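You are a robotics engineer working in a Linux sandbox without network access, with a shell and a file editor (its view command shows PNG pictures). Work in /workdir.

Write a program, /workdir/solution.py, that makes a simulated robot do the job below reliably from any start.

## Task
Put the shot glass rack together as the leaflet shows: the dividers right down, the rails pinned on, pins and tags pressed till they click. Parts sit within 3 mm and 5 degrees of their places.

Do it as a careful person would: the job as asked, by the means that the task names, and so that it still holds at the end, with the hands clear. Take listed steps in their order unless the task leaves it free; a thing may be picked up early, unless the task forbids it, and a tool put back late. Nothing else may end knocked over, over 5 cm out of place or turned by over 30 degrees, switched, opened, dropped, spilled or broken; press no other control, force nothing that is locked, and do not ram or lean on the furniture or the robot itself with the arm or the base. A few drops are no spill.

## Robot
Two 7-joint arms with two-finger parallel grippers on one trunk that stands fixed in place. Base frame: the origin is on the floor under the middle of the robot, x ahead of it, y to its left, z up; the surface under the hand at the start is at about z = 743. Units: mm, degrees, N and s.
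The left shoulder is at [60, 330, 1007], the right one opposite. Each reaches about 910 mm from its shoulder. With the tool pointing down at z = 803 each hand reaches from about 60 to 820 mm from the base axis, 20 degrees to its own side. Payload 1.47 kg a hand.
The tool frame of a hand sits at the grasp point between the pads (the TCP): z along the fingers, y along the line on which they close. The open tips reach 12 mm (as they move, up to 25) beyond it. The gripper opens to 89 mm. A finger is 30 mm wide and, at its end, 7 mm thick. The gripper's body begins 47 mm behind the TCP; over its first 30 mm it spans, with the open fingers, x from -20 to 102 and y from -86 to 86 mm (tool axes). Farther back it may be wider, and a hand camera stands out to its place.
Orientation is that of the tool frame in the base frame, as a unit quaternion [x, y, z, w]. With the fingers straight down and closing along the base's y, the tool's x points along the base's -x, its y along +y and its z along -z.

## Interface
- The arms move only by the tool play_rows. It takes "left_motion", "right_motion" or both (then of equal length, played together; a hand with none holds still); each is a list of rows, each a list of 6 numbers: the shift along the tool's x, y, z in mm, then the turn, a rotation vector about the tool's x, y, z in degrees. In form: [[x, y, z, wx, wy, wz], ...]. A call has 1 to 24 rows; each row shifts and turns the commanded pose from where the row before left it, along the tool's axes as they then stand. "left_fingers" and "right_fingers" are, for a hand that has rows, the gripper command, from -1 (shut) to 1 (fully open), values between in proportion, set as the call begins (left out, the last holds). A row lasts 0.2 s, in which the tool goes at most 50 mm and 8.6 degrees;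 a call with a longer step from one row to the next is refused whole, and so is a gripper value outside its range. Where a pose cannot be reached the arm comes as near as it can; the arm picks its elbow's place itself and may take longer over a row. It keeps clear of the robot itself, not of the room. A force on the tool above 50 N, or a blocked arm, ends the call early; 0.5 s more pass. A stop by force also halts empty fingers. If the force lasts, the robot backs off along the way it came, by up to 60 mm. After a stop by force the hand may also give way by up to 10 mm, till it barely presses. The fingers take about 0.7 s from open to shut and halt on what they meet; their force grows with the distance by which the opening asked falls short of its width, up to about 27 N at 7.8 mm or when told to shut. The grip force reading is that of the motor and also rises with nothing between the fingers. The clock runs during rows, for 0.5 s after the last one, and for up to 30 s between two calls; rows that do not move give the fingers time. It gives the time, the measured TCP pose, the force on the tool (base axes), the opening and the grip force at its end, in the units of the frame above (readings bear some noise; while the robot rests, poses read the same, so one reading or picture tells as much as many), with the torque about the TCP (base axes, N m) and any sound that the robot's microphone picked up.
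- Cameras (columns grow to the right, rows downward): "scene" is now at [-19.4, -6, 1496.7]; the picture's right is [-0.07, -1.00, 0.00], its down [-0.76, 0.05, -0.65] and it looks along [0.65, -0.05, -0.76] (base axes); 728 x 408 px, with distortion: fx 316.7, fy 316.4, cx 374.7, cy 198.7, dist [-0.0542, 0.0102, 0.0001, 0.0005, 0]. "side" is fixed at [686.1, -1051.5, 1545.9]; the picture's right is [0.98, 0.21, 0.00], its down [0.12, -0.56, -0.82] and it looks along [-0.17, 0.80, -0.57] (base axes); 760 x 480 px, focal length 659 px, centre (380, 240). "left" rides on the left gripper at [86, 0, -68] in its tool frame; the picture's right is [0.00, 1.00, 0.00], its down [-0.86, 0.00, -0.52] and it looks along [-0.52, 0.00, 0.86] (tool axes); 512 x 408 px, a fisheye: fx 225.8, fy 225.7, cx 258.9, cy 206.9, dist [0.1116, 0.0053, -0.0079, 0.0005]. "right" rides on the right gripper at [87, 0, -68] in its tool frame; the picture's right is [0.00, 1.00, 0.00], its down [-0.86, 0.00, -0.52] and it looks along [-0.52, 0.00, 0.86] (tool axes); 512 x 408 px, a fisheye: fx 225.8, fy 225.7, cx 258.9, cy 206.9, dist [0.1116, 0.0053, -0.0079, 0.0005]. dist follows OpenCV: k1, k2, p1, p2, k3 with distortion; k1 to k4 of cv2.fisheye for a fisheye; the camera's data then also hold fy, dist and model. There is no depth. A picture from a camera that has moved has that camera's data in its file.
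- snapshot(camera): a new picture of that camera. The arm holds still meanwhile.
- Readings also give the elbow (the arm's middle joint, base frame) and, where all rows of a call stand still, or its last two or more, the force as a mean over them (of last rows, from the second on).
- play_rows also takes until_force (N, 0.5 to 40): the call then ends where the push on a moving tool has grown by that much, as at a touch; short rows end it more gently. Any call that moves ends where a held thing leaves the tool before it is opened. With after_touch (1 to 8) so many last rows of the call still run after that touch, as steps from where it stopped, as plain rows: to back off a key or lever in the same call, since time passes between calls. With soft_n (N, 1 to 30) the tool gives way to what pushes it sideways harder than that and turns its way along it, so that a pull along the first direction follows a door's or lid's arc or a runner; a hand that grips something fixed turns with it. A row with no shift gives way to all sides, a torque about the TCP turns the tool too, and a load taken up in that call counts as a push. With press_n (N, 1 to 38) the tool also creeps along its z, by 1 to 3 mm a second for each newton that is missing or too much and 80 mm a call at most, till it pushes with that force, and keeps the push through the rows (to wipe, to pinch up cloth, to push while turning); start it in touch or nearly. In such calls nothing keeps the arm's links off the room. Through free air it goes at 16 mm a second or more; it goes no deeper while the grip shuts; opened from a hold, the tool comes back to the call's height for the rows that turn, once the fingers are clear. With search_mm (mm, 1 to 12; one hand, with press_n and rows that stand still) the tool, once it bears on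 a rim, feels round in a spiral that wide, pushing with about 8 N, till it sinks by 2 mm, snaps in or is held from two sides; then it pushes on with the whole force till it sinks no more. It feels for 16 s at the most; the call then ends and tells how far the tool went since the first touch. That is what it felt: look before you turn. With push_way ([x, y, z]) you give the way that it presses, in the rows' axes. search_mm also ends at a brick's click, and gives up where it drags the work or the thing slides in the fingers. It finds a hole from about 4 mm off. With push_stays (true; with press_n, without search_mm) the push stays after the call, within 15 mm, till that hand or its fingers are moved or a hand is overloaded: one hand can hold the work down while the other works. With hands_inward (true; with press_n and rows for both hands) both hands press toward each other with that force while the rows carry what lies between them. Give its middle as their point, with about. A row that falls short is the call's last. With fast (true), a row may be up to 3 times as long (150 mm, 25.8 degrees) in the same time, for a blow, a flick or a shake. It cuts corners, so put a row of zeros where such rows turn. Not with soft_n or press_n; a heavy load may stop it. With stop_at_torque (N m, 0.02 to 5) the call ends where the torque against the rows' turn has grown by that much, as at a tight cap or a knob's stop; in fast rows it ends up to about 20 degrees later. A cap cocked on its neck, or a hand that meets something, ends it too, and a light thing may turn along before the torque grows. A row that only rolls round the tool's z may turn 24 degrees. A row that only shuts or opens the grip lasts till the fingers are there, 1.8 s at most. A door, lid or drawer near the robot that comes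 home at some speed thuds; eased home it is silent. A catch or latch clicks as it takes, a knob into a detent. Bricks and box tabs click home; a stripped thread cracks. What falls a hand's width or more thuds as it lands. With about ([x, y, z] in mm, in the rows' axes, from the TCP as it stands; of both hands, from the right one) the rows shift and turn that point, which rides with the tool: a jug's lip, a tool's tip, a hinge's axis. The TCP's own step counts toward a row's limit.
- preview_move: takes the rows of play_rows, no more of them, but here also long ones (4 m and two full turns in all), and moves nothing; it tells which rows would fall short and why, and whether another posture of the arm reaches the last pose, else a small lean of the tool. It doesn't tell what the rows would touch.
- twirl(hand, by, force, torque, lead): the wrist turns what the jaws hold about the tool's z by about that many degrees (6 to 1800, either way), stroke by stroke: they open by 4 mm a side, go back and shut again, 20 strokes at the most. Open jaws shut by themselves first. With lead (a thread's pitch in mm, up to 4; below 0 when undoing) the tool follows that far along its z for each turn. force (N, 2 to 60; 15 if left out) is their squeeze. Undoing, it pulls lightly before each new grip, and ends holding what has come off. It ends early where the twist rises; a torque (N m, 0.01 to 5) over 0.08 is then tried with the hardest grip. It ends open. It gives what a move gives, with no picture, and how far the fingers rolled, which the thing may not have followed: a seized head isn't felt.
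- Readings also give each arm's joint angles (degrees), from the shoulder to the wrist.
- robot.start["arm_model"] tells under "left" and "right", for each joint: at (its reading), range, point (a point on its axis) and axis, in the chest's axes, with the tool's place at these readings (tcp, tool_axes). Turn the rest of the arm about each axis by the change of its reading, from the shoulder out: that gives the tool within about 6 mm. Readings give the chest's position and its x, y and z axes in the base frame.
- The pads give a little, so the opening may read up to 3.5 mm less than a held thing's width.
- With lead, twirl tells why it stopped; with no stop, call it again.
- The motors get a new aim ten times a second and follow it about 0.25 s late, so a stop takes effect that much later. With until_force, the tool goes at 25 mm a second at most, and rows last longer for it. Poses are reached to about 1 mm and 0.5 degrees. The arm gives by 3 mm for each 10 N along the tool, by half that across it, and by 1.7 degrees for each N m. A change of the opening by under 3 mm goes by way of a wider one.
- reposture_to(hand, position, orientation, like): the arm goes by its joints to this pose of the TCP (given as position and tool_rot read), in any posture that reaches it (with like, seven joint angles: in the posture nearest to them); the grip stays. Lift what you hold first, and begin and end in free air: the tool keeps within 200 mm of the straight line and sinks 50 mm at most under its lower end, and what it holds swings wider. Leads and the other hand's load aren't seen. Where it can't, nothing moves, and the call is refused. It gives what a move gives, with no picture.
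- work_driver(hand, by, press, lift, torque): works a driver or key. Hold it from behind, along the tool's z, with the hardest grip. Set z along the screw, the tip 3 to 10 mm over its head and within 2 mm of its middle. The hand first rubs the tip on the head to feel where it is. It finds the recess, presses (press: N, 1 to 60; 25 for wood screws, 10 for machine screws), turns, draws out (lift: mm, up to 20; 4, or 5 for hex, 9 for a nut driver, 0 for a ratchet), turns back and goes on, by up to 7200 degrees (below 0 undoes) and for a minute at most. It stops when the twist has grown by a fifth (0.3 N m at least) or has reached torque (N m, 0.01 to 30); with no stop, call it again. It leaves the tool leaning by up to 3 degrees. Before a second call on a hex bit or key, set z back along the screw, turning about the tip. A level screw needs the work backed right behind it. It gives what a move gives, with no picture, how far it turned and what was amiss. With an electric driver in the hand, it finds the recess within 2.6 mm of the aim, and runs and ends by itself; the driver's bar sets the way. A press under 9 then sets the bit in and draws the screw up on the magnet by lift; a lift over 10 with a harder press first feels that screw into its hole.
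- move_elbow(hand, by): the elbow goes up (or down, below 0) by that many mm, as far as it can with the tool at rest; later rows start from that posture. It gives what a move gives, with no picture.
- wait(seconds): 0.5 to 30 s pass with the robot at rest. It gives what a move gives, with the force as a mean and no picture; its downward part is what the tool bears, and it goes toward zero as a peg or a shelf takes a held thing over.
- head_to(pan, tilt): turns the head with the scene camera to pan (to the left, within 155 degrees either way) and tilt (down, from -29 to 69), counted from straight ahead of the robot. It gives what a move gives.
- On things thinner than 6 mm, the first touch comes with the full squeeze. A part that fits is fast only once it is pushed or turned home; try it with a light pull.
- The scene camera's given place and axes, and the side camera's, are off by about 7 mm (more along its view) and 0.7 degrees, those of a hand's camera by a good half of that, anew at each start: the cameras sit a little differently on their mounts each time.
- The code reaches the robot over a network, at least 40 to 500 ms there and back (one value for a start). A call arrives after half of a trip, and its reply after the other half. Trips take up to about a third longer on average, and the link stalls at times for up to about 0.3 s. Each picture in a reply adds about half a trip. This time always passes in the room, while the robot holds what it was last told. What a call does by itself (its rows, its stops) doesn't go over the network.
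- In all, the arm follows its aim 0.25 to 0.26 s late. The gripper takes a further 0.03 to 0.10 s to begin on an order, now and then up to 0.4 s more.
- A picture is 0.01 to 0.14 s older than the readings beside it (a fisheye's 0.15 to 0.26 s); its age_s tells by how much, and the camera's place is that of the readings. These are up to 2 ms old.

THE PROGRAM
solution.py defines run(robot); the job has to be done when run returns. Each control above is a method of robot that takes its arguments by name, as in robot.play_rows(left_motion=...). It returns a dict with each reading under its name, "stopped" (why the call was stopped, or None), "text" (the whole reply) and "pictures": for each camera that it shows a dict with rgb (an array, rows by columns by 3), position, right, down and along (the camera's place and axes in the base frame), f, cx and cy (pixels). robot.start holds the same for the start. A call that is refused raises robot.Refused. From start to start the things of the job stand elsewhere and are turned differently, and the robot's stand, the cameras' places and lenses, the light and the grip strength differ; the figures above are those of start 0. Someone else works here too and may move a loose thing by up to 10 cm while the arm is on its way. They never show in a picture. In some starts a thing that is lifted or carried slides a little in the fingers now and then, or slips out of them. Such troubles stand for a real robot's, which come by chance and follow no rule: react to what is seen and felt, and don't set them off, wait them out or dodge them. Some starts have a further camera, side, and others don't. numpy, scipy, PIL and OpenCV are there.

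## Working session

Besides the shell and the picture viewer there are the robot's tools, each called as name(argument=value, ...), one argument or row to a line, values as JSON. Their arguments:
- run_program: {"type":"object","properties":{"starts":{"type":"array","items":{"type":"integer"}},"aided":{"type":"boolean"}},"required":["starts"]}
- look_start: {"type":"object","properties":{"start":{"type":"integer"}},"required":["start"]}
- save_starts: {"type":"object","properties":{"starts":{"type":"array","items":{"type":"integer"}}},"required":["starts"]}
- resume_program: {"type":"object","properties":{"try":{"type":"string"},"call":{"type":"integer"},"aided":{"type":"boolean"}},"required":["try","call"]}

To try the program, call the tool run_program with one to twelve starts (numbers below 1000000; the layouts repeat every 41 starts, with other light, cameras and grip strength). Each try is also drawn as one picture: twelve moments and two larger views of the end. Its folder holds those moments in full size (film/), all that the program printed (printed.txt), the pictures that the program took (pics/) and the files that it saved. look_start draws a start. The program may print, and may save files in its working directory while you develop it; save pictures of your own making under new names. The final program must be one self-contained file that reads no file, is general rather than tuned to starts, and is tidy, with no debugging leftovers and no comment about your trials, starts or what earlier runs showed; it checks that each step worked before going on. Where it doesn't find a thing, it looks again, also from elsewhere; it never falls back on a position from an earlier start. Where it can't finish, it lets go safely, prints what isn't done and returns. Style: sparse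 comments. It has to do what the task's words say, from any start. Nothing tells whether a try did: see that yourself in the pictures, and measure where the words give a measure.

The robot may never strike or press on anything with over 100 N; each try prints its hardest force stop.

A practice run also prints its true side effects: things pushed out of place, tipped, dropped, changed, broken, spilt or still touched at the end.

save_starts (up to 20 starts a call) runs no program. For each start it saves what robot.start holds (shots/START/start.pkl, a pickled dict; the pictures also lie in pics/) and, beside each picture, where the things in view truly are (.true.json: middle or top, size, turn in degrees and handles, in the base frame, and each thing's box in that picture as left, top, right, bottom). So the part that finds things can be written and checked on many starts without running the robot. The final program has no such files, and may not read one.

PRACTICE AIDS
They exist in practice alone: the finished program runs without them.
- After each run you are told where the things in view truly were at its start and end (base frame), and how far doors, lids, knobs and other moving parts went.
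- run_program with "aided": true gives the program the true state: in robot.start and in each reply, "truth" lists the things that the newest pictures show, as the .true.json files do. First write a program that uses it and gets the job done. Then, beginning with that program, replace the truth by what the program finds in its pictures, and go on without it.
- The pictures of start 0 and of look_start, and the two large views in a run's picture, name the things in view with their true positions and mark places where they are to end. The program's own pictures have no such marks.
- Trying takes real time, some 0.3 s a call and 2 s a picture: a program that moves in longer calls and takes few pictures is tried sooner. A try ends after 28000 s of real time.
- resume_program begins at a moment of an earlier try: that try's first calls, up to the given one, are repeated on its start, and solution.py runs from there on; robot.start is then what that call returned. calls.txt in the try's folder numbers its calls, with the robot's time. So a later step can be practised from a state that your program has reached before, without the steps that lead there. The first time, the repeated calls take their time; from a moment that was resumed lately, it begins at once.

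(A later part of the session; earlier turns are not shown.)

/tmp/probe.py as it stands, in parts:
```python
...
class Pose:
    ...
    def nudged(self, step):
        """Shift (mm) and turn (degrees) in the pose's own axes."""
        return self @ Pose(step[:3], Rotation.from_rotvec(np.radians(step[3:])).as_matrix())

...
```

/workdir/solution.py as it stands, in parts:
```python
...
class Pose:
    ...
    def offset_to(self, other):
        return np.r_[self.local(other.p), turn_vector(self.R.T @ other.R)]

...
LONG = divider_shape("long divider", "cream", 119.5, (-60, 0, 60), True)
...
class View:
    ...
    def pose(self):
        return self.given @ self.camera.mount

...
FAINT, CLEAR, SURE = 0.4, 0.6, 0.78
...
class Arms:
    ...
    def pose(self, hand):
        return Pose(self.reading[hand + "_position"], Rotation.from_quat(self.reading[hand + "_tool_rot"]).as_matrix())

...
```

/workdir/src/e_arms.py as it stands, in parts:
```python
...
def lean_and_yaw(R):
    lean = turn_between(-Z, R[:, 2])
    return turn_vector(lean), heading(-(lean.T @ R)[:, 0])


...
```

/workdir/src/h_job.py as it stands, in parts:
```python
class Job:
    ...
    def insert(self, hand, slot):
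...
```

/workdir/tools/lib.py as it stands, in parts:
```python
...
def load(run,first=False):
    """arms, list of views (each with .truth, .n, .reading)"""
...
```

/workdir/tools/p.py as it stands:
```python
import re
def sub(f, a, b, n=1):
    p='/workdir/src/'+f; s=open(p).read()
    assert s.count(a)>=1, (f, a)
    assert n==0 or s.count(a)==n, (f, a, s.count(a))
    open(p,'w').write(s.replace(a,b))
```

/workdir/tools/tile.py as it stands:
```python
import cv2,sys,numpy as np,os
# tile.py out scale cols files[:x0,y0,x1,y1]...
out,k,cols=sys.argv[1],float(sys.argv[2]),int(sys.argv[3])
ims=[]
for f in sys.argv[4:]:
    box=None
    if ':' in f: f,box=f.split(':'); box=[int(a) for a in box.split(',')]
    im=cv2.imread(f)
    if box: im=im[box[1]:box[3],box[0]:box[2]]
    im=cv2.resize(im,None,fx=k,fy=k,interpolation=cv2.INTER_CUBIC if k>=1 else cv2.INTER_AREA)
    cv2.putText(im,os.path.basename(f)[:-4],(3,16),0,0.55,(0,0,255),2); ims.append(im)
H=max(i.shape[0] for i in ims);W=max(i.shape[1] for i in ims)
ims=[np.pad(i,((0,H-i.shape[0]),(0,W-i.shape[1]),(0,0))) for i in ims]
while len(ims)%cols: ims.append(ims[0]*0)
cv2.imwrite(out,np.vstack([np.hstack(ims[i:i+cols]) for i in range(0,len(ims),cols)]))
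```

```bash
cd /workdir && cat src/*.py > /tmp/sol_mod.py && cat > /tmp/q.py <<'E'
import sys; sys.path.insert(0,'/tmp')
from sol_mod import *
import pickle
np.set_printoptions(precision=0,suppress=True)
f=open('/workdir/runs/025_start7/replies.pkl','rb'); n=-1; last=None
while True:
    name,args,r=pickle.load(f)
    if 'refused' in r: continue
    n+=1
    if 'right_position' in r: last=r
    if 455<=n<=474 and name=='preview_move':
        P=Pose(last['right_position'],Rotation.from_quat(last['right_tool_rot']).as_matrix()); out=[]
        for row in args['right_motion']:
            P=P.nudged(np.array(row)); out.append(P)
        print(n,len(out),out[-2].p,out[-1].p,lean_and_yaw(out[-1].R),r['text'][:130])
    if n>474: break
E
python /tmp/q.py
```

```text
455 23 [588.  49. 831.] [588.  49. 767.] (array([ 0., -0.,  0.]), np.float64(90.15589382077512)) right hand would fall short: row 13, 14, 15, 16, 17, 18, 19, 20, 21, 22, 23 (row 13: joint 6, 7 at its end (1 is at the shoulder);
456 14 [548. 121. 802.] [548. 121. 767.] (array([ 0., -0.,  0.]), np.float64(0.1558938207757286)) right hand would fall short: row 11, 12, 13 (row 11: the arm is stretched; short by 29.0 mm and 3.0 degrees; another posture of th
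457 16 [547. 120. 831.] [548. 121. 767.] (array([ 0., -0.,  0.]), np.float64(0.15589382077572483)) right hand would fall short: row 11, 12, 13, 14, 15, 16 (row 11: joint 5, 6 at its end (1 is at the shoulder); short by 86.0 mm an
458 11 [586. -49. 803.] [586. -49. 768.] (array([0., 0., 0.]), np.float64(-69.89019752314374)) right hand would fall short: row 10 (row 10: the arm is stretched; short by 31.0 mm and 0.0 degrees; another posture of the arm re
459 20 [586. -49. 803.] [586. -49. 768.] (array([0., 0., 0.]), np.float64(-69.89019752314374)) right hand would fall short: row 10, 11, 12 (row 10: joint 6 at its end (1 is at the shoulder); short by 7.0 mm and 0.0 degrees; a
460 11 [586. -49. 803.] [586. -49. 768.] (array([0., 0., 0.]), np.float64(-69.89019752314374)) right hand would fall short: row 10 (row 10: the arm is stretched; short by 31.0 mm and 0.0 degrees; another posture of the arm re
461 20 [586. -49. 803.] [586. -49. 768.] (array([0., 0., 0.]), np.float64(-69.89019752314374)) right hand would fall short: row 10, 11, 12 (row 10: joint 6 at its end (1 is at the shoulder); short by 7.0 mm and 0.0 degrees; a
462 12 [616. -49. 803.] [616. -49. 768.] (array([0., 0., 0.]), np.float64(-69.89019752314374)) right hand would fall short: row 10, 11 (row 10: joint 6 at its end (1 is at the shoulder); short by 24.0 mm and 0.0 degrees; anot
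463 20 [616. -49. 803.] [616. -49. 768.] (array([0., 0., 0.]), np.float64(-69.89019752314374)) right hand would fall short: row 10, 11, 12 (row 10: joint 6 at its end (1 is at the shoulder); short by 29.0 mm and 0.0 degrees; 
464 12 [616. -49. 803.] [616. -49. 768.] (array([0., 0., 0.]), np.float64(-69.89019752314374)) right hand would fall short: row 10, 11 (row 10: joint 6 at its end (1 is at the shoulder); short by 24.0 mm and 0.0 degrees; anot
465 20 [616. -49. 803.] [616. -49. 768.] (array([0., 0., 0.]), np.float64(-69.89019752314374)) right hand would fall short: row 10, 11, 12 (row 10: joint 6 at its end (1 is at the shoulder); short by 29.0 mm and 0.0 degrees; 
466 12 [586. -19. 803.] [586. -19. 768.] (array([0., 0., 0.]), np.float64(-69.89019752314374)) right hand would fall short: row 10, 11 (row 10: the arm is stretched; short by 8.0 mm and 0.0 degrees; another posture of the arm
467 21 [586. -19. 803.] [586. -19. 768.] (array([0., 0., 0.]), np.float64(-69.89019752314374)) right hand would fall short: row 11, 12, 13 (row 11: joint 6 at its end (1 is at the shoulder); short by 28.0 mm and 0.0 degrees; 
468 12 [586. -19. 803.] [586. -19. 768.] (array([0., 0., 0.]), np.float64(-69.89019752314374)) right hand would fall short: row 10, 11 (row 10: the arm is stretched; short by 8.0 mm and 0.0 degrees; another posture of the arm
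469 21 [586. -19. 803.] [586. -19. 768.] (array([0., 0., 0.]), np.float64(-69.89019752314374)) right hand would fall short: row 11, 12, 13 (row 11: joint 6 at its end (1 is at the shoulder); short by 28.0 mm and 0.0 degrees; 
470 12 [646. -49. 803.] [646. -49. 768.] (array([0., 0., 0.]), np.float64(-69.89019752314374)) right hand would fall short: row 9, 10, 11 (row 9: joint 6 at its end (1 is at the shoulder); short by 15.0 mm and 0.0 degrees; an
471 21 [646. -49. 803.] [646. -49. 768.] (array([0., 0., 0.]), np.float64(-69.89019752314374)) right hand would fall short: row 10, 11, 12, 13 (row 10: joint 6 at its end (1 is at the shoulder); short by 19.0 mm and 0.0 degre
472 12 [646. -49. 803.] [646. -49. 768.] (array([0., 0., 0.]), np.float64(-69.89019752314374)) right hand would fall short: row 9, 10, 11 (row 9: joint 6 at its end (1 is at the shoulder); short by 15.0 mm and 0.0 degrees; an
473 21 [646. -49. 803.] [646. -49. 768.] (array([0., 0., 0.]), np.float64(-69.89019752314374)) right hand would fall short: row 10, 11, 12, 13 (row 10: joint 6 at its end (1 is at the shoulder); short by 19.0 mm and 0.0 degre
474 11 [586. -49. 803.] [586. -49. 768.] (array([0., 0., 0.]), np.float64(-69.89019752314374)) right hand would fall short: row 10 (row 10: the arm is stretched; short by 31.0 mm and 0.0 degrees; another posture of the arm re
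```

```bash
cd /workdir && cat > /tmp/e3.py <<'E'
exec(open('/workdir/tools/p.py').read())
sub('h_job.py','[:60:4]','[:90:3]')
E
python /tmp/e3.py; cat src/*.py > solution.py && python -c "import solution" && cp solution.py tools/final_v2.py && awk 'length>130' solution.py | wc -l; (python -m pyflakes solution.py 2>/dev/null || true)
```

```text
1
```

run_program(
  starts=[112,113,114,115,116,117,118,119,120,121,122,123],
)

```text
start 112: the program ran to its end; ended at 999 s after 581 calls; force stops 0; side effects: none; picture: runs/027_start112/film.png
truly, at the start (base frame, mm): shot glass rack middle [658.0, 12.0, 773.0], turned -87.0 degrees; long divider middle [652.0, 165.0, 770.0], turned 0.0 degrees; long divider middle [669.0, 231.0, 770.0], turned 0.0 degrees; short divider middle [652.0, 267.0, 770.0], turned 0.0 degrees; short divider middle [669.0, 303.0, 770.0], turned 0.0 degrees; short divider middle [669.0, 339.0, 770.0], turned 0.0 degrees; top rail middle [661.0, -166.0, 749.0], turned -1.0 degrees; top rail middle [669.0, -207.0, 749.0], turned 0.0 degrees; push pin middle [508.0, -258.0, 749.0], turned -104.0 degrees; push pin middle [616.0, -359.0, 747.0], turned 76.0 degrees; push pin middle [661.0, -285.0, 763.0], turned -62.0 degrees; push pin middle [712.0, -362.0, 749.0], turned 130.0 degrees; rack tag middle [774.0, -255.0, 759.0], turned -90.0 degrees; rack tag middle [757.0, -406.0, 755.0], turned 74.0 degrees; drip dish middle [469.0, 615.0, 751.0], turned -90.0 degrees; barrel seal middle [479.0, 700.0, 753.0], turned -90.0 degrees
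truly, at the end (base frame, mm): shot glass rack middle [413.0, 0.0, 770.0], turned -89.0 degrees; long divider middle [442.0, 0.0, 772.0], turned -89.0 degrees; long divider middle [382.0, 0.0, 772.0], turned -89.0 degrees; short divider middle [413.0, 0.0, 772.0], turned 1.0 degrees; short divider middle [412.0, 60.0, 772.0], turned 1.0 degrees; short divider middle [413.0, -60.0, 772.0], turned 1.0 degrees; top rail middle [497.0, 1.0, 806.0], turned 91.0 degrees; top rail middle [328.0, -1.0, 806.0], turned 91.0 degrees; push pin middle [330.0, -116.0, 806.0], turned -10.0 degrees; push pin middle [326.0, 113.0, 805.0], turned -37.0 degrees; push pin middle [499.0, -113.0, 806.0], turned 30.0 degrees; push pin middle [495.0, 116.0, 806.0], turned 2.0 degrees; rack tag middle [411.0, 122.0, 799.0], turned -89.0 degrees; rack tag middle [414.0, -122.0, 799.0], turned 91.0 degrees; wide wash arm middle [554.0, -535.0, 756.0], turned -90.0 degrees; drip dish middle [469.0, 615.0, 751.0], turned -90.0 degrees
Trying again: the grasp missed the pin.
The rack is together.

start 113: the program ran to its end; ended at 1280 s after 622 calls; force stops 0; side effects: none; picture: runs/027_start113/film.png
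truly, at the start (base frame, mm): shot glass rack middle [594.0, 122.0, 773.0], turned -94.0 degrees; long divider middle [629.0, 276.0, 770.0], turned 2.0 degrees; long divider middle [619.0, 331.0, 770.0], turned 0.0 degrees; short divider middle [619.0, 367.0, 770.0], turned 0.0 degrees; short divider middle [619.0, 403.0, 770.0], turned 0.0 degrees; short divider middle [619.0, 439.0, 770.0], turned 0.0 degrees; top rail middle [612.0, -58.0, 749.0], turned -4.0 degrees; top rail middle [635.0, -124.0, 749.0], turned 1.0 degrees; push pin middle [513.0, -192.0, 752.0], turned 58.0 degrees; push pin middle [558.0, -245.0, 749.0], turned 155.0 degrees; push pin middle [588.0, -186.0, 762.0], turned 53.0 degrees; push pin middle [673.0, -220.0, 749.0], turned -7.0 degrees; rack tag middle [714.0, -178.0, 755.0], turned -22.0 degrees; rack tag middle [797.0, -262.0, 752.0], turned 41.0 degrees
truly, at the end (base frame, mm): shot glass rack middle [360.0, -2.0, 770.0], turned -90.0 degrees; long divider middle [391.0, -1.0, 772.0], turned -90.0 degrees; long divider middle [331.0, -2.0, 772.0], turned -90.0 degrees; short divider middle [361.0, -1.0, 772.0], turned 0.0 degrees; short divider middle [361.0, -62.0, 772.0], turned 0.0 degrees; short divider middle [360.0, 59.0, 772.0], turned 0.0 degrees; top rail middle [445.0, -2.0, 806.0], turned 90.0 degrees; top rail middle [276.0, -2.0, 806.0], turned 90.0 degrees; push pin middle [275.0, 112.0, 806.0], turned -10.0 degrees; push pin middle [444.0, 113.0, 806.0], turned 3.0 degrees; push pin middle [446.0, -116.0, 806.0], turned 144.0 degrees; push pin middle [277.0, -117.0, 806.0], turned 179.0 degrees; rack tag middle [360.0, 120.0, 799.0], turned 91.0 degrees; rack tag middle [361.0, -124.0, 799.0], turned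 -90.0 degrees; wide wash arm middle [504.0, -435.0, 756.0], turned -90.0 degrees; wash jet middle [574.0, -405.0, 750.0], turned -90.0 degrees
Trying again: the tag slipped from the right hand.
The rack is together.

start 114: the program ran to its end; ended at 1250 s after 675 calls; force stops 0; side effects: none; picture: runs/027_start114/film.png
truly, at the start (base frame, mm): shot glass rack middle [635.0, 16.0, 773.0], turned -88.0 degrees; long divider middle [677.0, 178.0, 770.0], turned 2.0 degrees; long divider middle [669.0, 231.0, 770.0], turned 0.0 degrees; short divider middle [669.0, 267.0, 770.0], turned 0.0 degrees; short divider middle [669.0, 303.0, 770.0], turned 0.0 degrees; short divider middle [669.0, 339.0, 770.0], turned 0.0 degrees; top rail middle [660.0, -144.0, 749.0], turned 1.0 degrees; top rail middle [658.0, -203.0, 749.0], turned 10.0 degrees; push pin middle [541.0, -337.0, 749.0], turned 62.0 degrees; push pin middle [630.0, -314.0, 752.0], turned 74.0 degrees; push pin middle [616.0, -367.0, 752.0], turned 28.0 degrees; push pin middle [728.0, -296.0, 752.0], turned 106.0 degrees; rack tag middle [836.0, -229.0, 752.0], turned 10.0 degrees; rack tag middle [808.0, -329.0, 755.0], turned 15.0 degrees; barrel seal middle [479.0, 700.0, 753.0], turned -90.0 degrees; drip dish middle [469.0, 615.0, 751.0], turned -90.0 degrees
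truly, at the end (base frame, mm): shot glass rack middle [411.0, 0.0, 770.0], turned -90.0 degrees; long divider middle [441.0, 0.0, 772.0], turned -90.0 degrees; long divider middle [381.0, 0.0, 772.0], turned -90.0 degrees; short divider middle [411.0, 60.0, 772.0], turned 0.0 degrees; short divider middle [411.0, -60.0, 772.0], turned 0.0 degrees; short divider middle [411.0, 0.0, 772.0], turned 0.0 degrees; top rail middle [327.0, 1.0, 806.0], turned 90.0 degrees; top rail middle [495.0, 0.0, 806.0], turned 90.0 degrees; push pin middle [495.0, -115.0, 806.0], turned -180.0 degrees; push pin middle [326.0, -114.0, 805.0], turned 10.0 degrees; push pin middle [496.0, 114.0, 806.0], turned 1.0 degrees; push pin middle [327.0, 115.0, 806.0], turned 174.0 degrees; rack tag middle [412.0, 122.0, 799.0], turned -90.0 degrees; rack tag middle [410.0, -122.0, 799.0], turned 89.0 degrees; wide wash arm middle [554.0, -535.0, 756.0], turned -90.0 degrees; drip dish middle [469.0, 615.0, 751.0], turned -90.0 degrees
Trying again: the grasp missed the rail.
The rack is together.

start 115: the program ran to its end; ended at 1158 s after 590 calls; force stops 0; side effects: none; picture: runs/027_start115/film.png
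truly, at the start (base frame, mm): shot glass rack middle [677.0, -77.0, 773.0], turned 90.0 degrees; long divider middle [669.0, 95.0, 770.0], turned 0.0 degrees; long divider middle [669.0, 131.0, 770.0], turned 0.0 degrees; short divider middle [669.0, 167.0, 770.0], turned 0.0 degrees; short divider middle [669.0, 203.0, 770.0], turned 0.0 degrees; short divider middle [669.0, 239.0, 770.0], turned 0.0 degrees; top rail middle [661.0, -258.0, 749.0], turned 2.0 degrees; top rail middle [669.0, -307.0, 749.0], turned 0.0 degrees; push pin middle [415.0, -329.0, 749.0], turned 82.0 degrees; push pin middle [603.0, -476.0, 752.0], turned -64.0 degrees; push pin middle [647.0, -391.0, 752.0], turned 84.0 degrees; push pin middle [703.0, -408.0, 752.0], turned -86.0 degrees; rack tag middle [774.0, -355.0, 759.0], turned -90.0 degrees; rack tag middle [742.0, -445.0, 752.0], turned 22.0 degrees; wash jet middle [624.0, -550.0, 750.0], turned -90.0 degrees; wash jet middle [676.0, -550.0, 750.0], turned -90.0 degrees
truly, at the end (base frame, mm): shot glass rack middle [412.0, -4.0, 770.0], turned 90.0 degrees; long divider middle [442.0, -5.0, 772.0], turned -90.0 degrees; long divider middle [381.0, -4.0, 772.0], turned -90.0 degrees; short divider middle [412.0, 55.0, 772.0], turned 0.0 degrees; short divider middle [412.0, -64.0, 772.0], turned 0.0 degrees; short divider middle [411.0, -4.0, 772.0], turned 0.0 degrees; top rail middle [496.0, -5.0, 806.0], turned 90.0 degrees; top rail middle [327.0, -4.0, 806.0], turned 90.0 degrees; push pin middle [495.0, -119.0, 806.0], turned 0.0 degrees; push pin middle [497.0, 110.0, 806.0], turned -180.0 degrees; push pin middle [328.0, 110.0, 806.0], turned 170.0 degrees; push pin middle [326.0, -119.0, 806.0], turned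 125.0 degrees; rack tag middle [412.0, 118.0, 799.0], turned -90.0 degrees; rack tag middle [411.0, -126.0, 799.0], turned 90.0 degrees; drip dish middle [469.0, 515.0, 751.0], turned -90.0 degrees; barrel seal middle [479.0, 600.0, 753.0], turned -90.0 degrees
The rack is together.

start 116: the program ran to its end; ended at 1152 s after 590 calls; force stops 0; side effects: none; picture: runs/027_start116/film.png
truly, at the start (base frame, mm): shot glass rack middle [618.0, 19.0, 773.0], turned -87.0 degrees; long divider middle [601.0, 171.0, 770.0], turned -2.0 degrees; long divider middle [619.0, 231.0, 770.0], turned 0.0 degrees; short divider middle [619.0, 267.0, 770.0], turned 0.0 degrees; short divider middle [619.0, 303.0, 770.0], turned 0.0 degrees; short divider middle [619.0, 339.0, 770.0], turned 0.0 degrees; top rail middle [627.0, -165.0, 749.0], turned 3.0 degrees; top rail middle [604.0, -220.0, 749.0], turned 0.0 degrees; push pin middle [503.0, -316.0, 752.0], turned 101.0 degrees; push pin middle [559.0, -265.0, 763.0], turned -90.0 degrees; push pin middle [579.0, -319.0, 752.0], turned 131.0 degrees; push pin middle [666.0, -291.0, 752.0], turned -70.0 degrees; rack tag middle [792.0, -267.0, 752.0], turned 125.0 degrees; rack tag middle [725.0, -367.0, 755.0], turned 117.0 degrees; wash jet middle [574.0, -450.0, 750.0], turned -90.0 degrees; wash jet middle [626.0, -450.0, 750.0], turned -90.0 degrees
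truly, at the end (base frame, mm): shot glass rack middle [358.0, 0.0, 770.0], turned -89.0 degrees; long divider middle [388.0, 0.0, 772.0], turned -89.0 degrees; long divider middle [328.0, 0.0, 772.0], turned -89.0 degrees; short divider middle [357.0, 60.0, 772.0], turned 1.0 degrees; short divider middle [358.0, 0.0, 772.0], turned 1.0 degrees; short divider middle [358.0, -60.0, 772.0], turned 1.0 degrees; top rail middle [442.0, 1.0, 806.0], turned 91.0 degrees; top rail middle [273.0, -2.0, 806.0], turned 91.0 degrees; push pin middle [441.0, 116.0, 806.0], turned 62.0 degrees; push pin middle [444.0, -113.0, 806.0], turned 1.0 degrees; push pin middle [275.0, -116.0, 806.0], turned 169.0 degrees; push pin middle [272.0, 113.0, 806.0], turned 169.0 degrees; rack tag middle [356.0, 122.0, 799.0], turned 91.0 degrees; rack tag middle [360.0, -122.0, 799.0], turned 91.0 degrees; wide wash arm middle [504.0, -535.0, 756.0], turned -90.0 degrees; wash jet middle [574.0, -450.0, 750.0], turned -90.0 degrees
The rack is together.

start 117: the program ran to its end; ended at 1351 s after 634 calls; force stops 0; side effects: none; picture: runs/027_start117/film.png
truly, at the start (base frame, mm): shot glass rack middle [616.0, 49.0, 773.0], turned 90.0 degrees; long divider middle [619.0, 195.0, 770.0], turned 0.0 degrees; long divider middle [619.0, 231.0, 770.0], turned 0.0 degrees; short divider middle [619.0, 267.0, 770.0], turned 0.0 degrees; short divider middle [619.0, 303.0, 770.0], turned 0.0 degrees; short divider middle [619.0, 339.0, 770.0], turned 0.0 degrees; top rail middle [605.0, -110.0, 749.0], turned -4.0 degrees; top rail middle [627.0, -185.0, 749.0], turned 0.0 degrees; push pin middle [496.0, -353.0, 747.0], turned 73.0 degrees; push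 pin middle [645.0, -352.0, 747.0], turned -111.0 degrees; push pin middle [642.0, -208.0, 761.0], turned -57.0 degrees; push pin middle [751.0, -278.0, 752.0], turned 135.0 degrees; rack tag middle [826.0, -221.0, 752.0], turned 72.0 degrees; rack tag middle [797.0, -347.0, 752.0], turned 71.0 degrees; wash jet middle [574.0, -450.0, 750.0], turned -90.0 degrees; wash jet middle [626.0, -450.0, 750.0], turned -90.0 degrees
truly, at the end (base frame, mm): shot glass rack middle [363.0, -5.0, 770.0], turned 91.0 degrees; long divider middle [333.0, -5.0, 772.0], turned -89.0 degrees; long divider middle [393.0, -5.0, 772.0], turned -89.0 degrees; short divider middle [362.0, 55.0, 772.0], turned 1.0 degrees; short divider middle [363.0, -5.0, 772.0], turned 1.0 degrees; short divider middle [365.0, -65.0, 772.0], turned 1.0 degrees; top rail middle [448.0, -3.0, 806.0], turned 91.0 degrees; top rail middle [279.0, -7.0, 806.0], turned 91.0 degrees; push pin middle [281.0, -121.0, 807.0], turned 10.0 degrees; push pin middle [450.0, -118.0, 806.0], turned 173.0 degrees; push pin middle [445.0, 111.0, 806.0], turned 60.0 degrees; push pin middle [276.0, 108.0, 806.0], turned 9.0 degrees; rack tag middle [361.0, 117.0, 799.0], turned 91.0 degrees; rack tag middle [366.0, -127.0, 799.0], turned 92.0 degrees; wide wash arm middle [504.0, -535.0, 756.0], turned -90.0 degrees; wash jet middle [574.0, -450.0, 750.0], turned -90.0 degrees
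Trying again: the long divider is upside down.
The rack is together.

start 118: the program ran to its end; ended at 1155 s after 613 calls; force stops 0; side effects: none; picture: runs/027_start118/film.png
truly, at the start (base frame, mm): shot glass rack middle [651.0, 51.0, 773.0], turned 1.0 degrees; long divider middle [667.0, 217.0, 770.0], turned -7.0 degrees; long divider middle [669.0, 281.0, 770.0], turned 0.0 degrees; short divider middle [669.0, 317.0, 770.0], turned 0.0 degrees; short divider middle [669.0, 353.0, 770.0], turned 0.0 degrees; short divider middle [669.0, 389.0, 770.0], turned 0.0 degrees; top rail middle [668.0, -101.0, 749.0], turned 4.0 degrees; top rail middle [669.0, -157.0, 749.0], turned 0.0 degrees; push pin middle [531.0, -311.0, 749.0], turned 173.0 degrees; push pin middle [617.0, -303.0, 749.0], turned -150.0 degrees; push pin middle [659.0, -215.0, 763.0], turned -90.0 degrees; push pin middle [698.0, -196.0, 763.0], turned 114.0 degrees; rack tag middle [753.0, -196.0, 755.0], turned 98.0 degrees; rack tag middle [776.0, -327.0, 755.0], turned -118.0 degrees; wash jet middle [624.0, -400.0, 750.0], turned -90.0 degrees; wide wash arm middle [554.0, -485.0, 756.0], turned -90.0 degrees
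truly, at the end (base frame, mm): shot glass rack middle [410.0, -1.0, 770.0], turned 91.0 degrees; long divider middle [440.0, -1.0, 772.0], turned -89.0 degrees; long divider middle [380.0, -2.0, 772.0], turned -89.0 degrees; short divider middle [411.0, -62.0, 772.0], turned 1.0 degrees; short divider middle [409.0, -2.0, 772.0], turned 1.0 degrees; short divider middle [409.0, 59.0, 772.0], turned 1.0 degrees; top rail middle [494.0, 0.0, 806.0], turned 91.0 degrees; top rail middle [326.0, -3.0, 806.0], turned 91.0 degrees; push pin middle [323.0, 112.0, 806.0], turned -165.0 degrees; push pin middle [327.0, -117.0, 806.0], turned 180.0 degrees; push pin middle [496.0, -114.0, 806.0], turned 1.0 degrees; push pin middle [492.0, 115.0, 806.0], turned -96.0 degrees; rack tag middle [408.0, 121.0, 799.0], turned 91.0 degrees; rack tag middle [412.0, -123.0, 799.0], turned -89.0 degrees; wide wash arm middle [554.0, -485.0, 756.0], turned -90.0 degrees; wash jet middle [624.0, -455.0, 750.0], turned -90.0 degrees
Trying again: the pin did not go in.
Trying again: the pin did not go in.
The rack is together.

start 119: the program ran to its end; ended at 1570 s after 798 calls; force stops 0; side effects: none; picture: runs/027_start119/film.png
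truly, at the start (base frame, mm): shot glass rack middle [578.0, 53.0, 773.0], turned -10.0 degrees; long divider middle [635.0, 220.0, 770.0], turned 0.0 degrees; long divider middle [619.0, 281.0, 770.0], turned 0.0 degrees; short divider middle [619.0, 317.0, 770.0], turned 0.0 degrees; short divider middle [619.0, 353.0, 770.0], turned 0.0 degrees; short divider middle [619.0, 389.0, 770.0], turned 0.0 degrees; top rail middle [605.0, -108.0, 749.0], turned 0.0 degrees; top rail middle [626.0, -179.0, 749.0], turned 1.0 degrees; push pin middle [428.0, -269.0, 749.0], turned 58.0 degrees; push pin middle [522.0, -297.0, 748.0], turned 171.0 degrees; push pin middle [543.0, -313.0, 749.0], turned 174.0 degrees; push pin middle [639.0, -297.0, 747.0], turned -93.0 degrees; rack tag middle [731.0, -294.0, 752.0], turned -3.0 degrees; rack tag middle [693.0, -338.0, 755.0], turned -137.0 degrees; wash jet middle [574.0, -400.0, 750.0], turned -90.0 degrees; wash jet middle [626.0, -400.0, 750.0], turned -90.0 degrees
truly, at the end (base frame, mm): shot glass rack middle [361.0, -4.0, 770.0], turned -89.0 degrees; long divider middle [391.0, -3.0, 772.0], turned -89.0 degrees; long divider middle [331.0, -4.0, 772.0], turned -89.0 degrees; short divider middle [361.0, -63.0, 772.0], turned 1.0 degrees; short divider middle [361.0, -3.0, 772.0], turned 1.0 degrees; short divider middle [360.0, 57.0, 772.0], turned 1.0 degrees; top rail middle [445.0, -3.0, 806.0], turned 91.0 degrees; top rail middle [276.0, -4.0, 806.0], turned 91.0 degrees; push pin middle [446.0, -117.0, 806.0], turned 17.0 degrees; push pin middle [275.0, 110.0, 806.0], turned 170.0 degrees; push pin middle [277.0, -119.0, 806.0], turned -11.0 degrees; push pin middle [444.0, 112.0, 806.0], turned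 -133.0 degrees; rack tag middle [359.0, 118.0, 799.0], turned -89.0 degrees; rack tag middle [362.0, -126.0, 799.0], turned 91.0 degrees; wide wash arm middle [504.0, -485.0, 756.0], turned -90.0 degrees; wash jet middle [574.0, -455.0, 750.0], turned -90.0 degrees
Trying again: the short divider did not go in.
Trying again: the short divider slipped from the left hand.
Trying again: the rail slipped from the right hand.
Trying again: the grasp missed the rail.
Trying again: the grasp missed the rail.
Trying again: the grasp missed the rail.
Trying again: the tag slipped from the right hand.
The rack is together.

start 120: the program ran to its end; ended at 1129 s after 679 calls; force stops 0; side effects: none; picture: runs/027_start120/film.png
truly, at the start (base frame, mm): shot glass rack middle [588.0, -3.0, 773.0], turned -92.0 degrees; long divider middle [619.0, 145.0, 770.0], turned 0.0 degrees; long divider middle [627.0, 181.0, 770.0], turned 0.0 degrees; short divider middle [619.0, 217.0, 770.0], turned 0.0 degrees; short divider middle [619.0, 253.0, 770.0], turned 0.0 degrees; short divider middle [619.0, 289.0, 770.0], turned 0.0 degrees; top rail middle [611.0, -200.0, 749.0], turned -6.0 degrees; top rail middle [617.0, -277.0, 749.0], turned 2.0 degrees; push pin middle [503.0, -401.0, 749.0], turned 113.0 degrees; push pin middle [549.0, -390.0, 747.0], turned -39.0 degrees; push pin middle [585.0, -357.0, 752.0], turned 16.0 degrees; push pin middle [648.0, -387.0, 749.0], turned 9.0 degrees; rack tag middle [773.0, -305.0, 755.0], turned -97.0 degrees; rack tag middle [721.0, -411.0, 755.0], turned -22.0 degrees
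truly, at the end (base frame, mm): shot glass rack middle [363.0, 1.0, 770.0], turned -90.0 degrees; long divider middle [393.0, 1.0, 772.0], turned -90.0 degrees; long divider middle [333.0, 1.0, 772.0], turned -90.0 degrees; short divider middle [363.0, 61.0, 772.0], turned 0.0 degrees; short divider middle [363.0, 1.0, 772.0], turned 0.0 degrees; short divider middle [364.0, -59.0, 772.0], turned 0.0 degrees; top rail middle [448.0, 1.0, 806.0], turned 90.0 degrees; top rail middle [279.0, 0.0, 806.0], turned 90.0 degrees; push pin middle [279.0, -114.0, 805.0], turned -24.0 degrees; push pin middle [447.0, 116.0, 806.0], turned 168.0 degrees; push pin middle [278.0, 115.0, 805.0], turned 172.0 degrees; push pin middle [448.0, -113.0, 806.0], turned -168.0 degrees; rack tag middle [363.0, 123.0, 799.0], turned -90.0 degrees; rack tag middle [364.0, -121.0, 799.0], turned -90.0 degrees; drip dish middle [419.0, 565.0, 751.0], turned -90.0 degrees; wide wash arm middle [504.0, -585.0, 756.0], turned -90.0 degrees
Trying again: the short divider did not go in.
Trying again: the rail slipped from the right hand.
Trying again: the pin did not go in.
The rack is together.

start 121: the program ran to its end; ended at 1089 s after 595 calls; force stops 0; side effects: none; picture: runs/027_start121/film.png
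truly, at the start (base frame, mm): shot glass rack middle [621.0, 3.0, 773.0], turned 9.0 degrees; long divider middle [604.0, 162.0, 770.0], turned 7.0 degrees; long divider middle [619.0, 231.0, 770.0], turned 0.0 degrees; short divider middle [619.0, 267.0, 770.0], turned 0.0 degrees; short divider middle [619.0, 303.0, 770.0], turned 0.0 degrees; short divider middle [619.0, 339.0, 770.0], turned 0.0 degrees; top rail middle [607.0, -149.0, 749.0], turned 4.0 degrees; top rail middle [608.0, -196.0, 749.0], turned 0.0 degrees; push pin middle [332.0, -224.0, 749.0], turned -131.0 degrees; push pin middle [549.0, -317.0, 752.0], turned 29.0 degrees; push pin middle [567.0, -368.0, 752.0], turned -72.0 degrees; push pin middle [637.0, -364.0, 749.0], turned 171.0 degrees; rack tag middle [696.0, -256.0, 758.0], turned 95.0 degrees; rack tag middle [631.0, -307.0, 755.0], turned 76.0 degrees; wash jet middle [574.0, -450.0, 750.0], turned -90.0 degrees
truly, at the end (base frame, mm): shot glass rack middle [366.0, 2.0, 770.0], turned 90.0 degrees; long divider middle [396.0, 2.0, 772.0], turned -90.0 degrees; long divider middle [336.0, 2.0, 772.0], turned -90.0 degrees; short divider middle [366.0, 62.0, 772.0], turned 0.0 degrees; short divider middle [365.0, 1.0, 772.0], turned 0.0 degrees; short divider middle [366.0, -59.0, 772.0], turned 0.0 degrees; top rail middle [282.0, 1.0, 806.0], turned 90.0 degrees; top rail middle [450.0, 1.0, 806.0], turned 90.0 degrees; push pin middle [450.0, -113.0, 806.0], turned -180.0 degrees; push pin middle [282.0, 116.0, 806.0], turned -7.0 degrees; push pin middle [451.0, 116.0, 805.0], turned 179.0 degrees; push pin middle [281.0, -113.0, 806.0], turned -173.0 degrees; rack tag middle [366.0, -120.0, 799.0], turned 90.0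 degrees; rack tag middle [366.0, 124.0, 799.0], turned 90.0 degrees; wide wash arm middle [504.0, -535.0, 756.0], turned -90.0 degrees; wash jet middle [574.0, -450.0, 750.0], turned -90.0 degrees
Trying again: the pin did not go in.
The rack is together.

start 122: the program ran to its end; ended at 1388 s after 654 calls; force stops 0; side effects: none; picture: runs/027_start122/film.png
truly, at the start (base frame, mm): shot glass rack middle [588.0, 34.0, 773.0], turned -87.0 degrees; long divider middle [619.0, 195.0, 770.0], turned 0.0 degrees; long divider middle [619.0, 231.0, 770.0], turned 0.0 degrees; short divider middle [619.0, 267.0, 770.0], turned 0.0 degrees; short divider middle [619.0, 303.0, 770.0], turned 0.0 degrees; short divider middle [619.0, 339.0, 770.0], turned 0.0 degrees; top rail middle [624.0, -163.0, 749.0], turned 2.0 degrees; top rail middle [607.0, -205.0, 749.0], turned -1.0 degrees; push pin middle [486.0, -329.0, 752.0], turned 154.0 degrees; push pin middle [558.0, -342.0, 749.0], turned 74.0 degrees; push pin middle [611.0, -302.0, 752.0], turned -17.0 degrees; push pin middle [659.0, -265.0, 763.0], turned -90.0 degrees; rack tag middle [696.0, -246.0, 755.0], turned -6.0 degrees; rack tag middle [772.0, -252.0, 755.0], turned -76.0 degrees; wash jet middle [574.0, -450.0, 750.0], turned -90.0 degrees; wash jet middle [626.0, -450.0, 750.0], turned -90.0 degrees
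truly, at the end (base frame, mm): shot glass rack middle [361.0, -1.0, 770.0], turned -89.0 degrees; long divider middle [391.0, 0.0, 772.0], turned -89.0 degrees; long divider middle [331.0, -1.0, 772.0], turned -89.0 degrees; short divider middle [360.0, 59.0, 772.0], turned 1.0 degrees; short divider middle [362.0, -61.0, 772.0], turned 1.0 degrees; short divider middle [362.0, -1.0, 772.0], turned 1.0 degrees; top rail middle [446.0, 1.0, 806.0], turned 91.0 degrees; top rail middle [277.0, -2.0, 806.0], turned 91.0 degrees; push pin middle [444.0, 115.0, 806.0], turned -176.0 degrees; push pin middle [279.0, -116.0, 806.0], turned 95.0 degrees; push pin middle [275.0, 113.0, 806.0], turned 13.0 degrees; push pin middle [447.0, -114.0, 806.0], turned 0.0 degrees; rack tag middle [360.0, 121.0, 799.0], turned 91.0 degrees; rack tag middle [363.0, -123.0, 799.0], turned -89.0 degrees; wide wash arm middle [504.0, -535.0, 756.0], turned -90.0 degrees; wash jet middle [574.0, -450.0, 750.0], turned -90.0 degrees
Trying again: the long divider did not go in.
Trying again: the pin did not go in.
Trying again: the pin did not go in.
The rack is together.

start 123: the program ran to its end; ended at 1435 s after 727 calls; force stops 0; side effects: none; picture: runs/027_start123/film.png
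truly, at the start (base frame, mm): shot glass rack middle [608.0, 26.0, 773.0], turned -13.0 degrees; long divider middle [619.0, 195.0, 770.0], turned 0.0 degrees; long divider middle [619.0, 231.0, 770.0], turned 0.0 degrees; short divider middle [619.0, 267.0, 770.0], turned 0.0 degrees; short divider middle [619.0, 303.0, 770.0], turned 0.0 degrees; short divider middle [619.0, 339.0, 770.0], turned 0.0 degrees; top rail middle [621.0, -120.0, 749.0], turned -1.0 degrees; top rail middle [623.0, -176.0, 749.0], turned 7.0 degrees; push pin middle [441.0, -264.0, 749.0], turned 168.0 degrees; push pin middle [521.0, -342.0, 747.0], turned -89.0 degrees; push pin middle [637.0, -344.0, 747.0], turned -131.0 degrees; push pin middle [686.0, -273.0, 752.0], turned 178.0 degrees; rack tag middle [769.0, -268.0, 755.0], turned 130.0 degrees; rack tag middle [703.0, -332.0, 752.0], turned 92.0 degrees
truly, at the end (base frame, mm): shot glass rack middle [360.0, 0.0, 770.0], turned -90.0 degrees; long divider middle [390.0, 0.0, 772.0], turned -90.0 degrees; long divider middle [330.0, 0.0, 772.0], turned -90.0 degrees; short divider middle [360.0, -1.0, 772.0], turned 0.0 degrees; short divider middle [360.0, 60.0, 772.0], turned 0.0 degrees; short divider middle [360.0, -61.0, 772.0], turned 0.0 degrees; top rail middle [275.0, 0.0, 806.0], turned 90.0 degrees; top rail middle [444.0, -1.0, 806.0], turned 90.0 degrees; push pin middle [444.0, -115.0, 806.0], turned 171.0 degrees; push pin middle [275.0, -115.0, 805.0], turned 148.0 degrees; push pin middle [444.0, 114.0, 806.0], turned -177.0 degrees; push pin middle [275.0, 114.0, 806.0], turned -174.0 degrees; rack tag middle [360.0, 122.0, 799.0], turned -90.0 degrees; rack tag middle [359.0, -122.0, 799.0], turned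 90.0 degrees; wide wash arm middle [504.0, -535.0, 756.0], turned -90.0 degrees; wash jet middle [574.0, -450.0, 750.0], turned -90.0 degrees
Trying again: the long divider slipped from the left hand.
Trying again: the grasp missed the long divider.
Trying again: the grasp missed the pin.
The rack is together.
```

View /workdir/runs/027_start117/film.png

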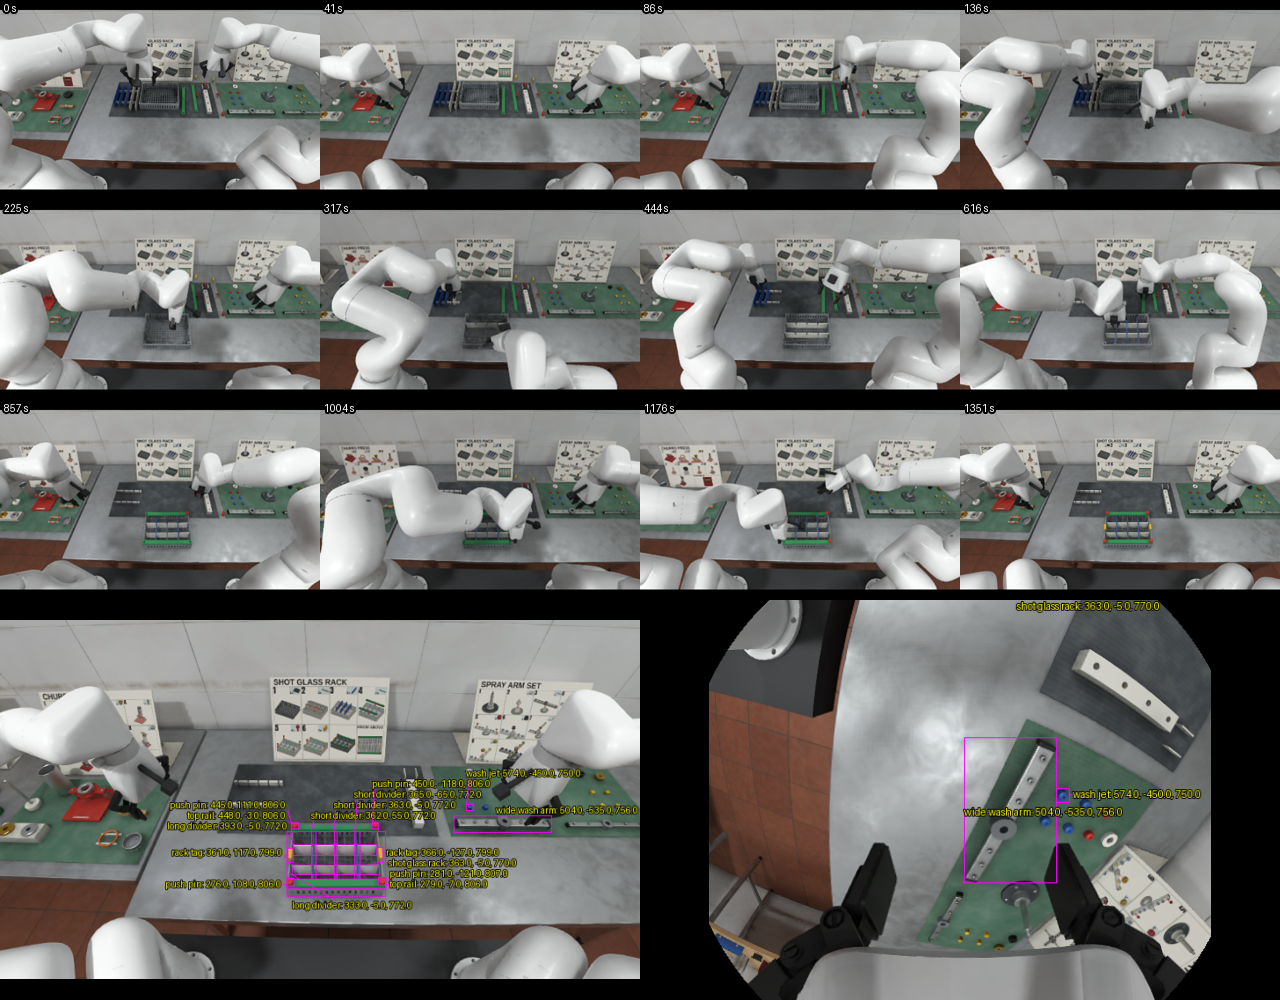

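```bash
cd /workdir; ls runs/027_start117/pics | grep png | tail -5; ls runs/027_start117/film; awk 'length>130 {print FILENAME": "FNR": "$0}' src/*.py
```

```text
672_right.png
673_left.png
676_right.png
679_right.png
682_right.png
00_0s.png
01_41s.png
02_86s.png
03_136s.png
04_225s.png
05_317s.png
06_444s.png
07_616s.png
08_857s.png
09_1004s.png
10_1176s.png
11_1351s.png
src/g_bench.py: 240:         return found, found.quality > (0.3 if slot.shape is LONG else FAINT) and (np.abs(place.pose.offset_to(found.pose)) < limits).all()
```

```bash
cd /workdir && python tools/tile.py view/e117.png 1.2 2 runs/027_start117/pics/676_right.png runs/027_start117/pics/679_right.png runs/027_start117/pics/682_right.png 2>&1 | tail -1; ls view/e117.png
```

```text
view/e117.png
```

View /workdir/view/e117.png

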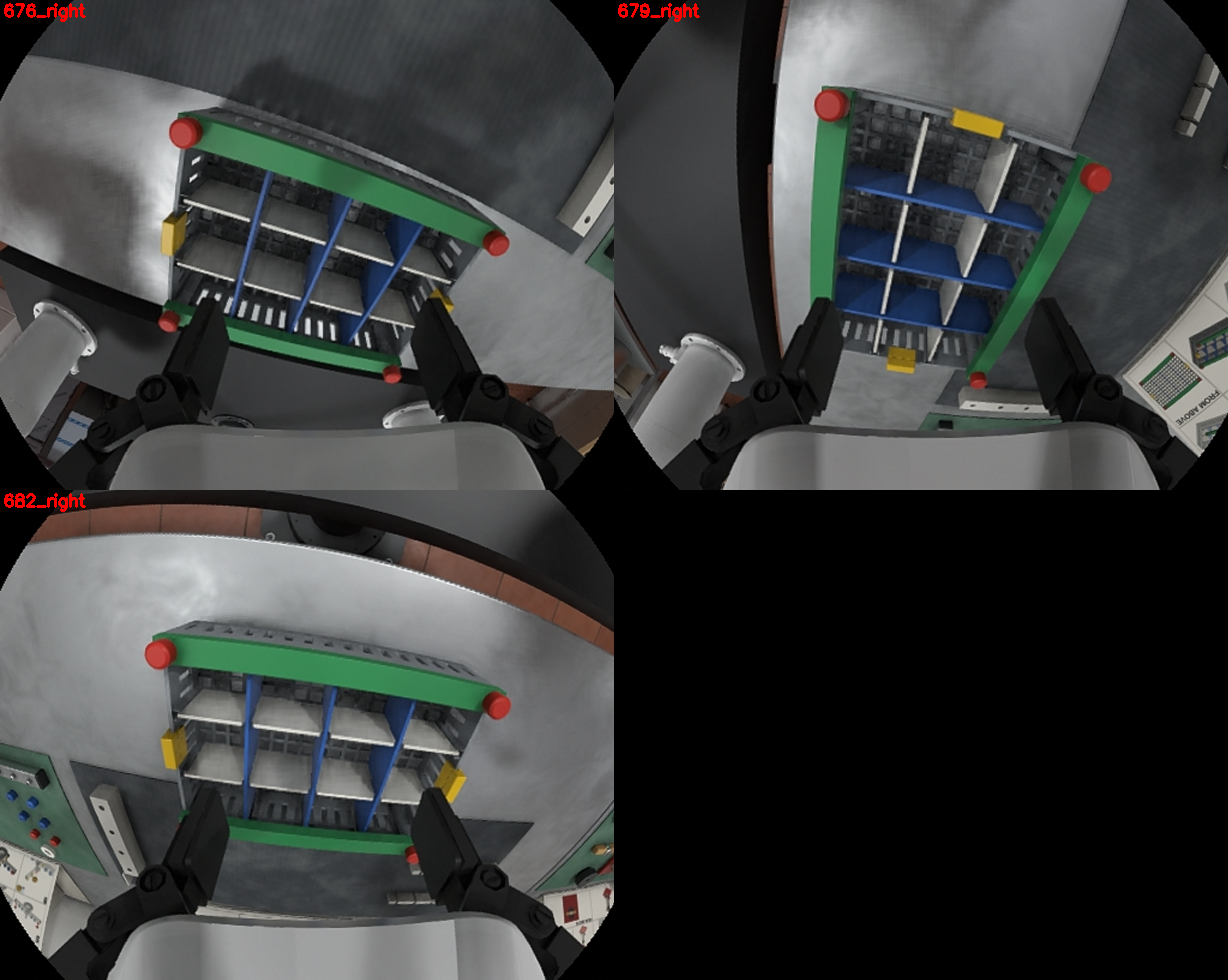

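```bash
cd /workdir && cat > /tmp/e4.py <<'E'
exec(open('/workdir/tools/p.py').read())
sub('g_bench.py','''        return found, found.quality > (0.3 if slot.shape is LONG else FAINT) and (np.abs(place.pose.offset_to(found.pose)) < limits).all()''',
'''        seen = found.quality > (0.3 if slot.shape is LONG else FAINT)
        return found, seen and (np.abs(place.pose.offset_to(found.pose)) < limits).all()''')
E
python /tmp/e4.py; cat src/*.py > solution.py; python - <<'E'
import ast,re,collections
s=open('/workdir/solution.py').read()
t=ast.parse(s)
words=collections.Counter(re.findall(r'[A-Za-z_][A-Za-z_0-9]*',s))
defs=[n.name for n in ast.walk(t) if isinstance(n,(ast.FunctionDef,ast.ClassDef))]+[x.id for n in ast.walk(t) if isinstance(n,ast.Assign) for tg in n.targets for x in ast.walk(tg) if isinstance(x,ast.Name)]
print('used once:',sorted({d for d in defs if words[d]<2}))
print('lines',s.count('\n'),'max len',max(map(len,s.split('\n'))))
print('io:',re.findall(r'\bopen\(|pickle|imwrite|truth|import os|DBG',s))
E
grep -n "#" solution.py | cut -c1-170; grep -n "print(" solution.py | cut -c1-150
```

```text
used once: ['__call__', '__matmul__', 'run']
lines 2096 max len 129
io: []
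495:            # Beyond an edge whose side is turned away, the ground may be brighter or darker.
580:                # Paper in the background passes for cream.
672:    # Cream is a weak colour, and turns grey beside blue.
1129:        # A wrist bent the other way soon meets its stops, and with a load it can't be turned back.
1232:        # Both tips have to scrape the ground to catch a flat plate.
1446:# Where each kind of part is sought first, from the mat's middle, and how far round that.
1951:        # A part that has begun to latch would lift the rack; it is left in and pressed home.
2010:        # The short dividers hide the long ones, and can only be down if those are.
1819:            print("Something lies under the rack.")
2063:                print(f"Trying again: {trouble}.")
2091:        print("The rack is together.")
2095:        print(f"Not finished: {trouble}. Not done: {names or 'the last check'}.")
```

```bash
cd /workdir && python -c "import solution" && cp solution.py tools/final_v3.py
```

```text
(no output)
```

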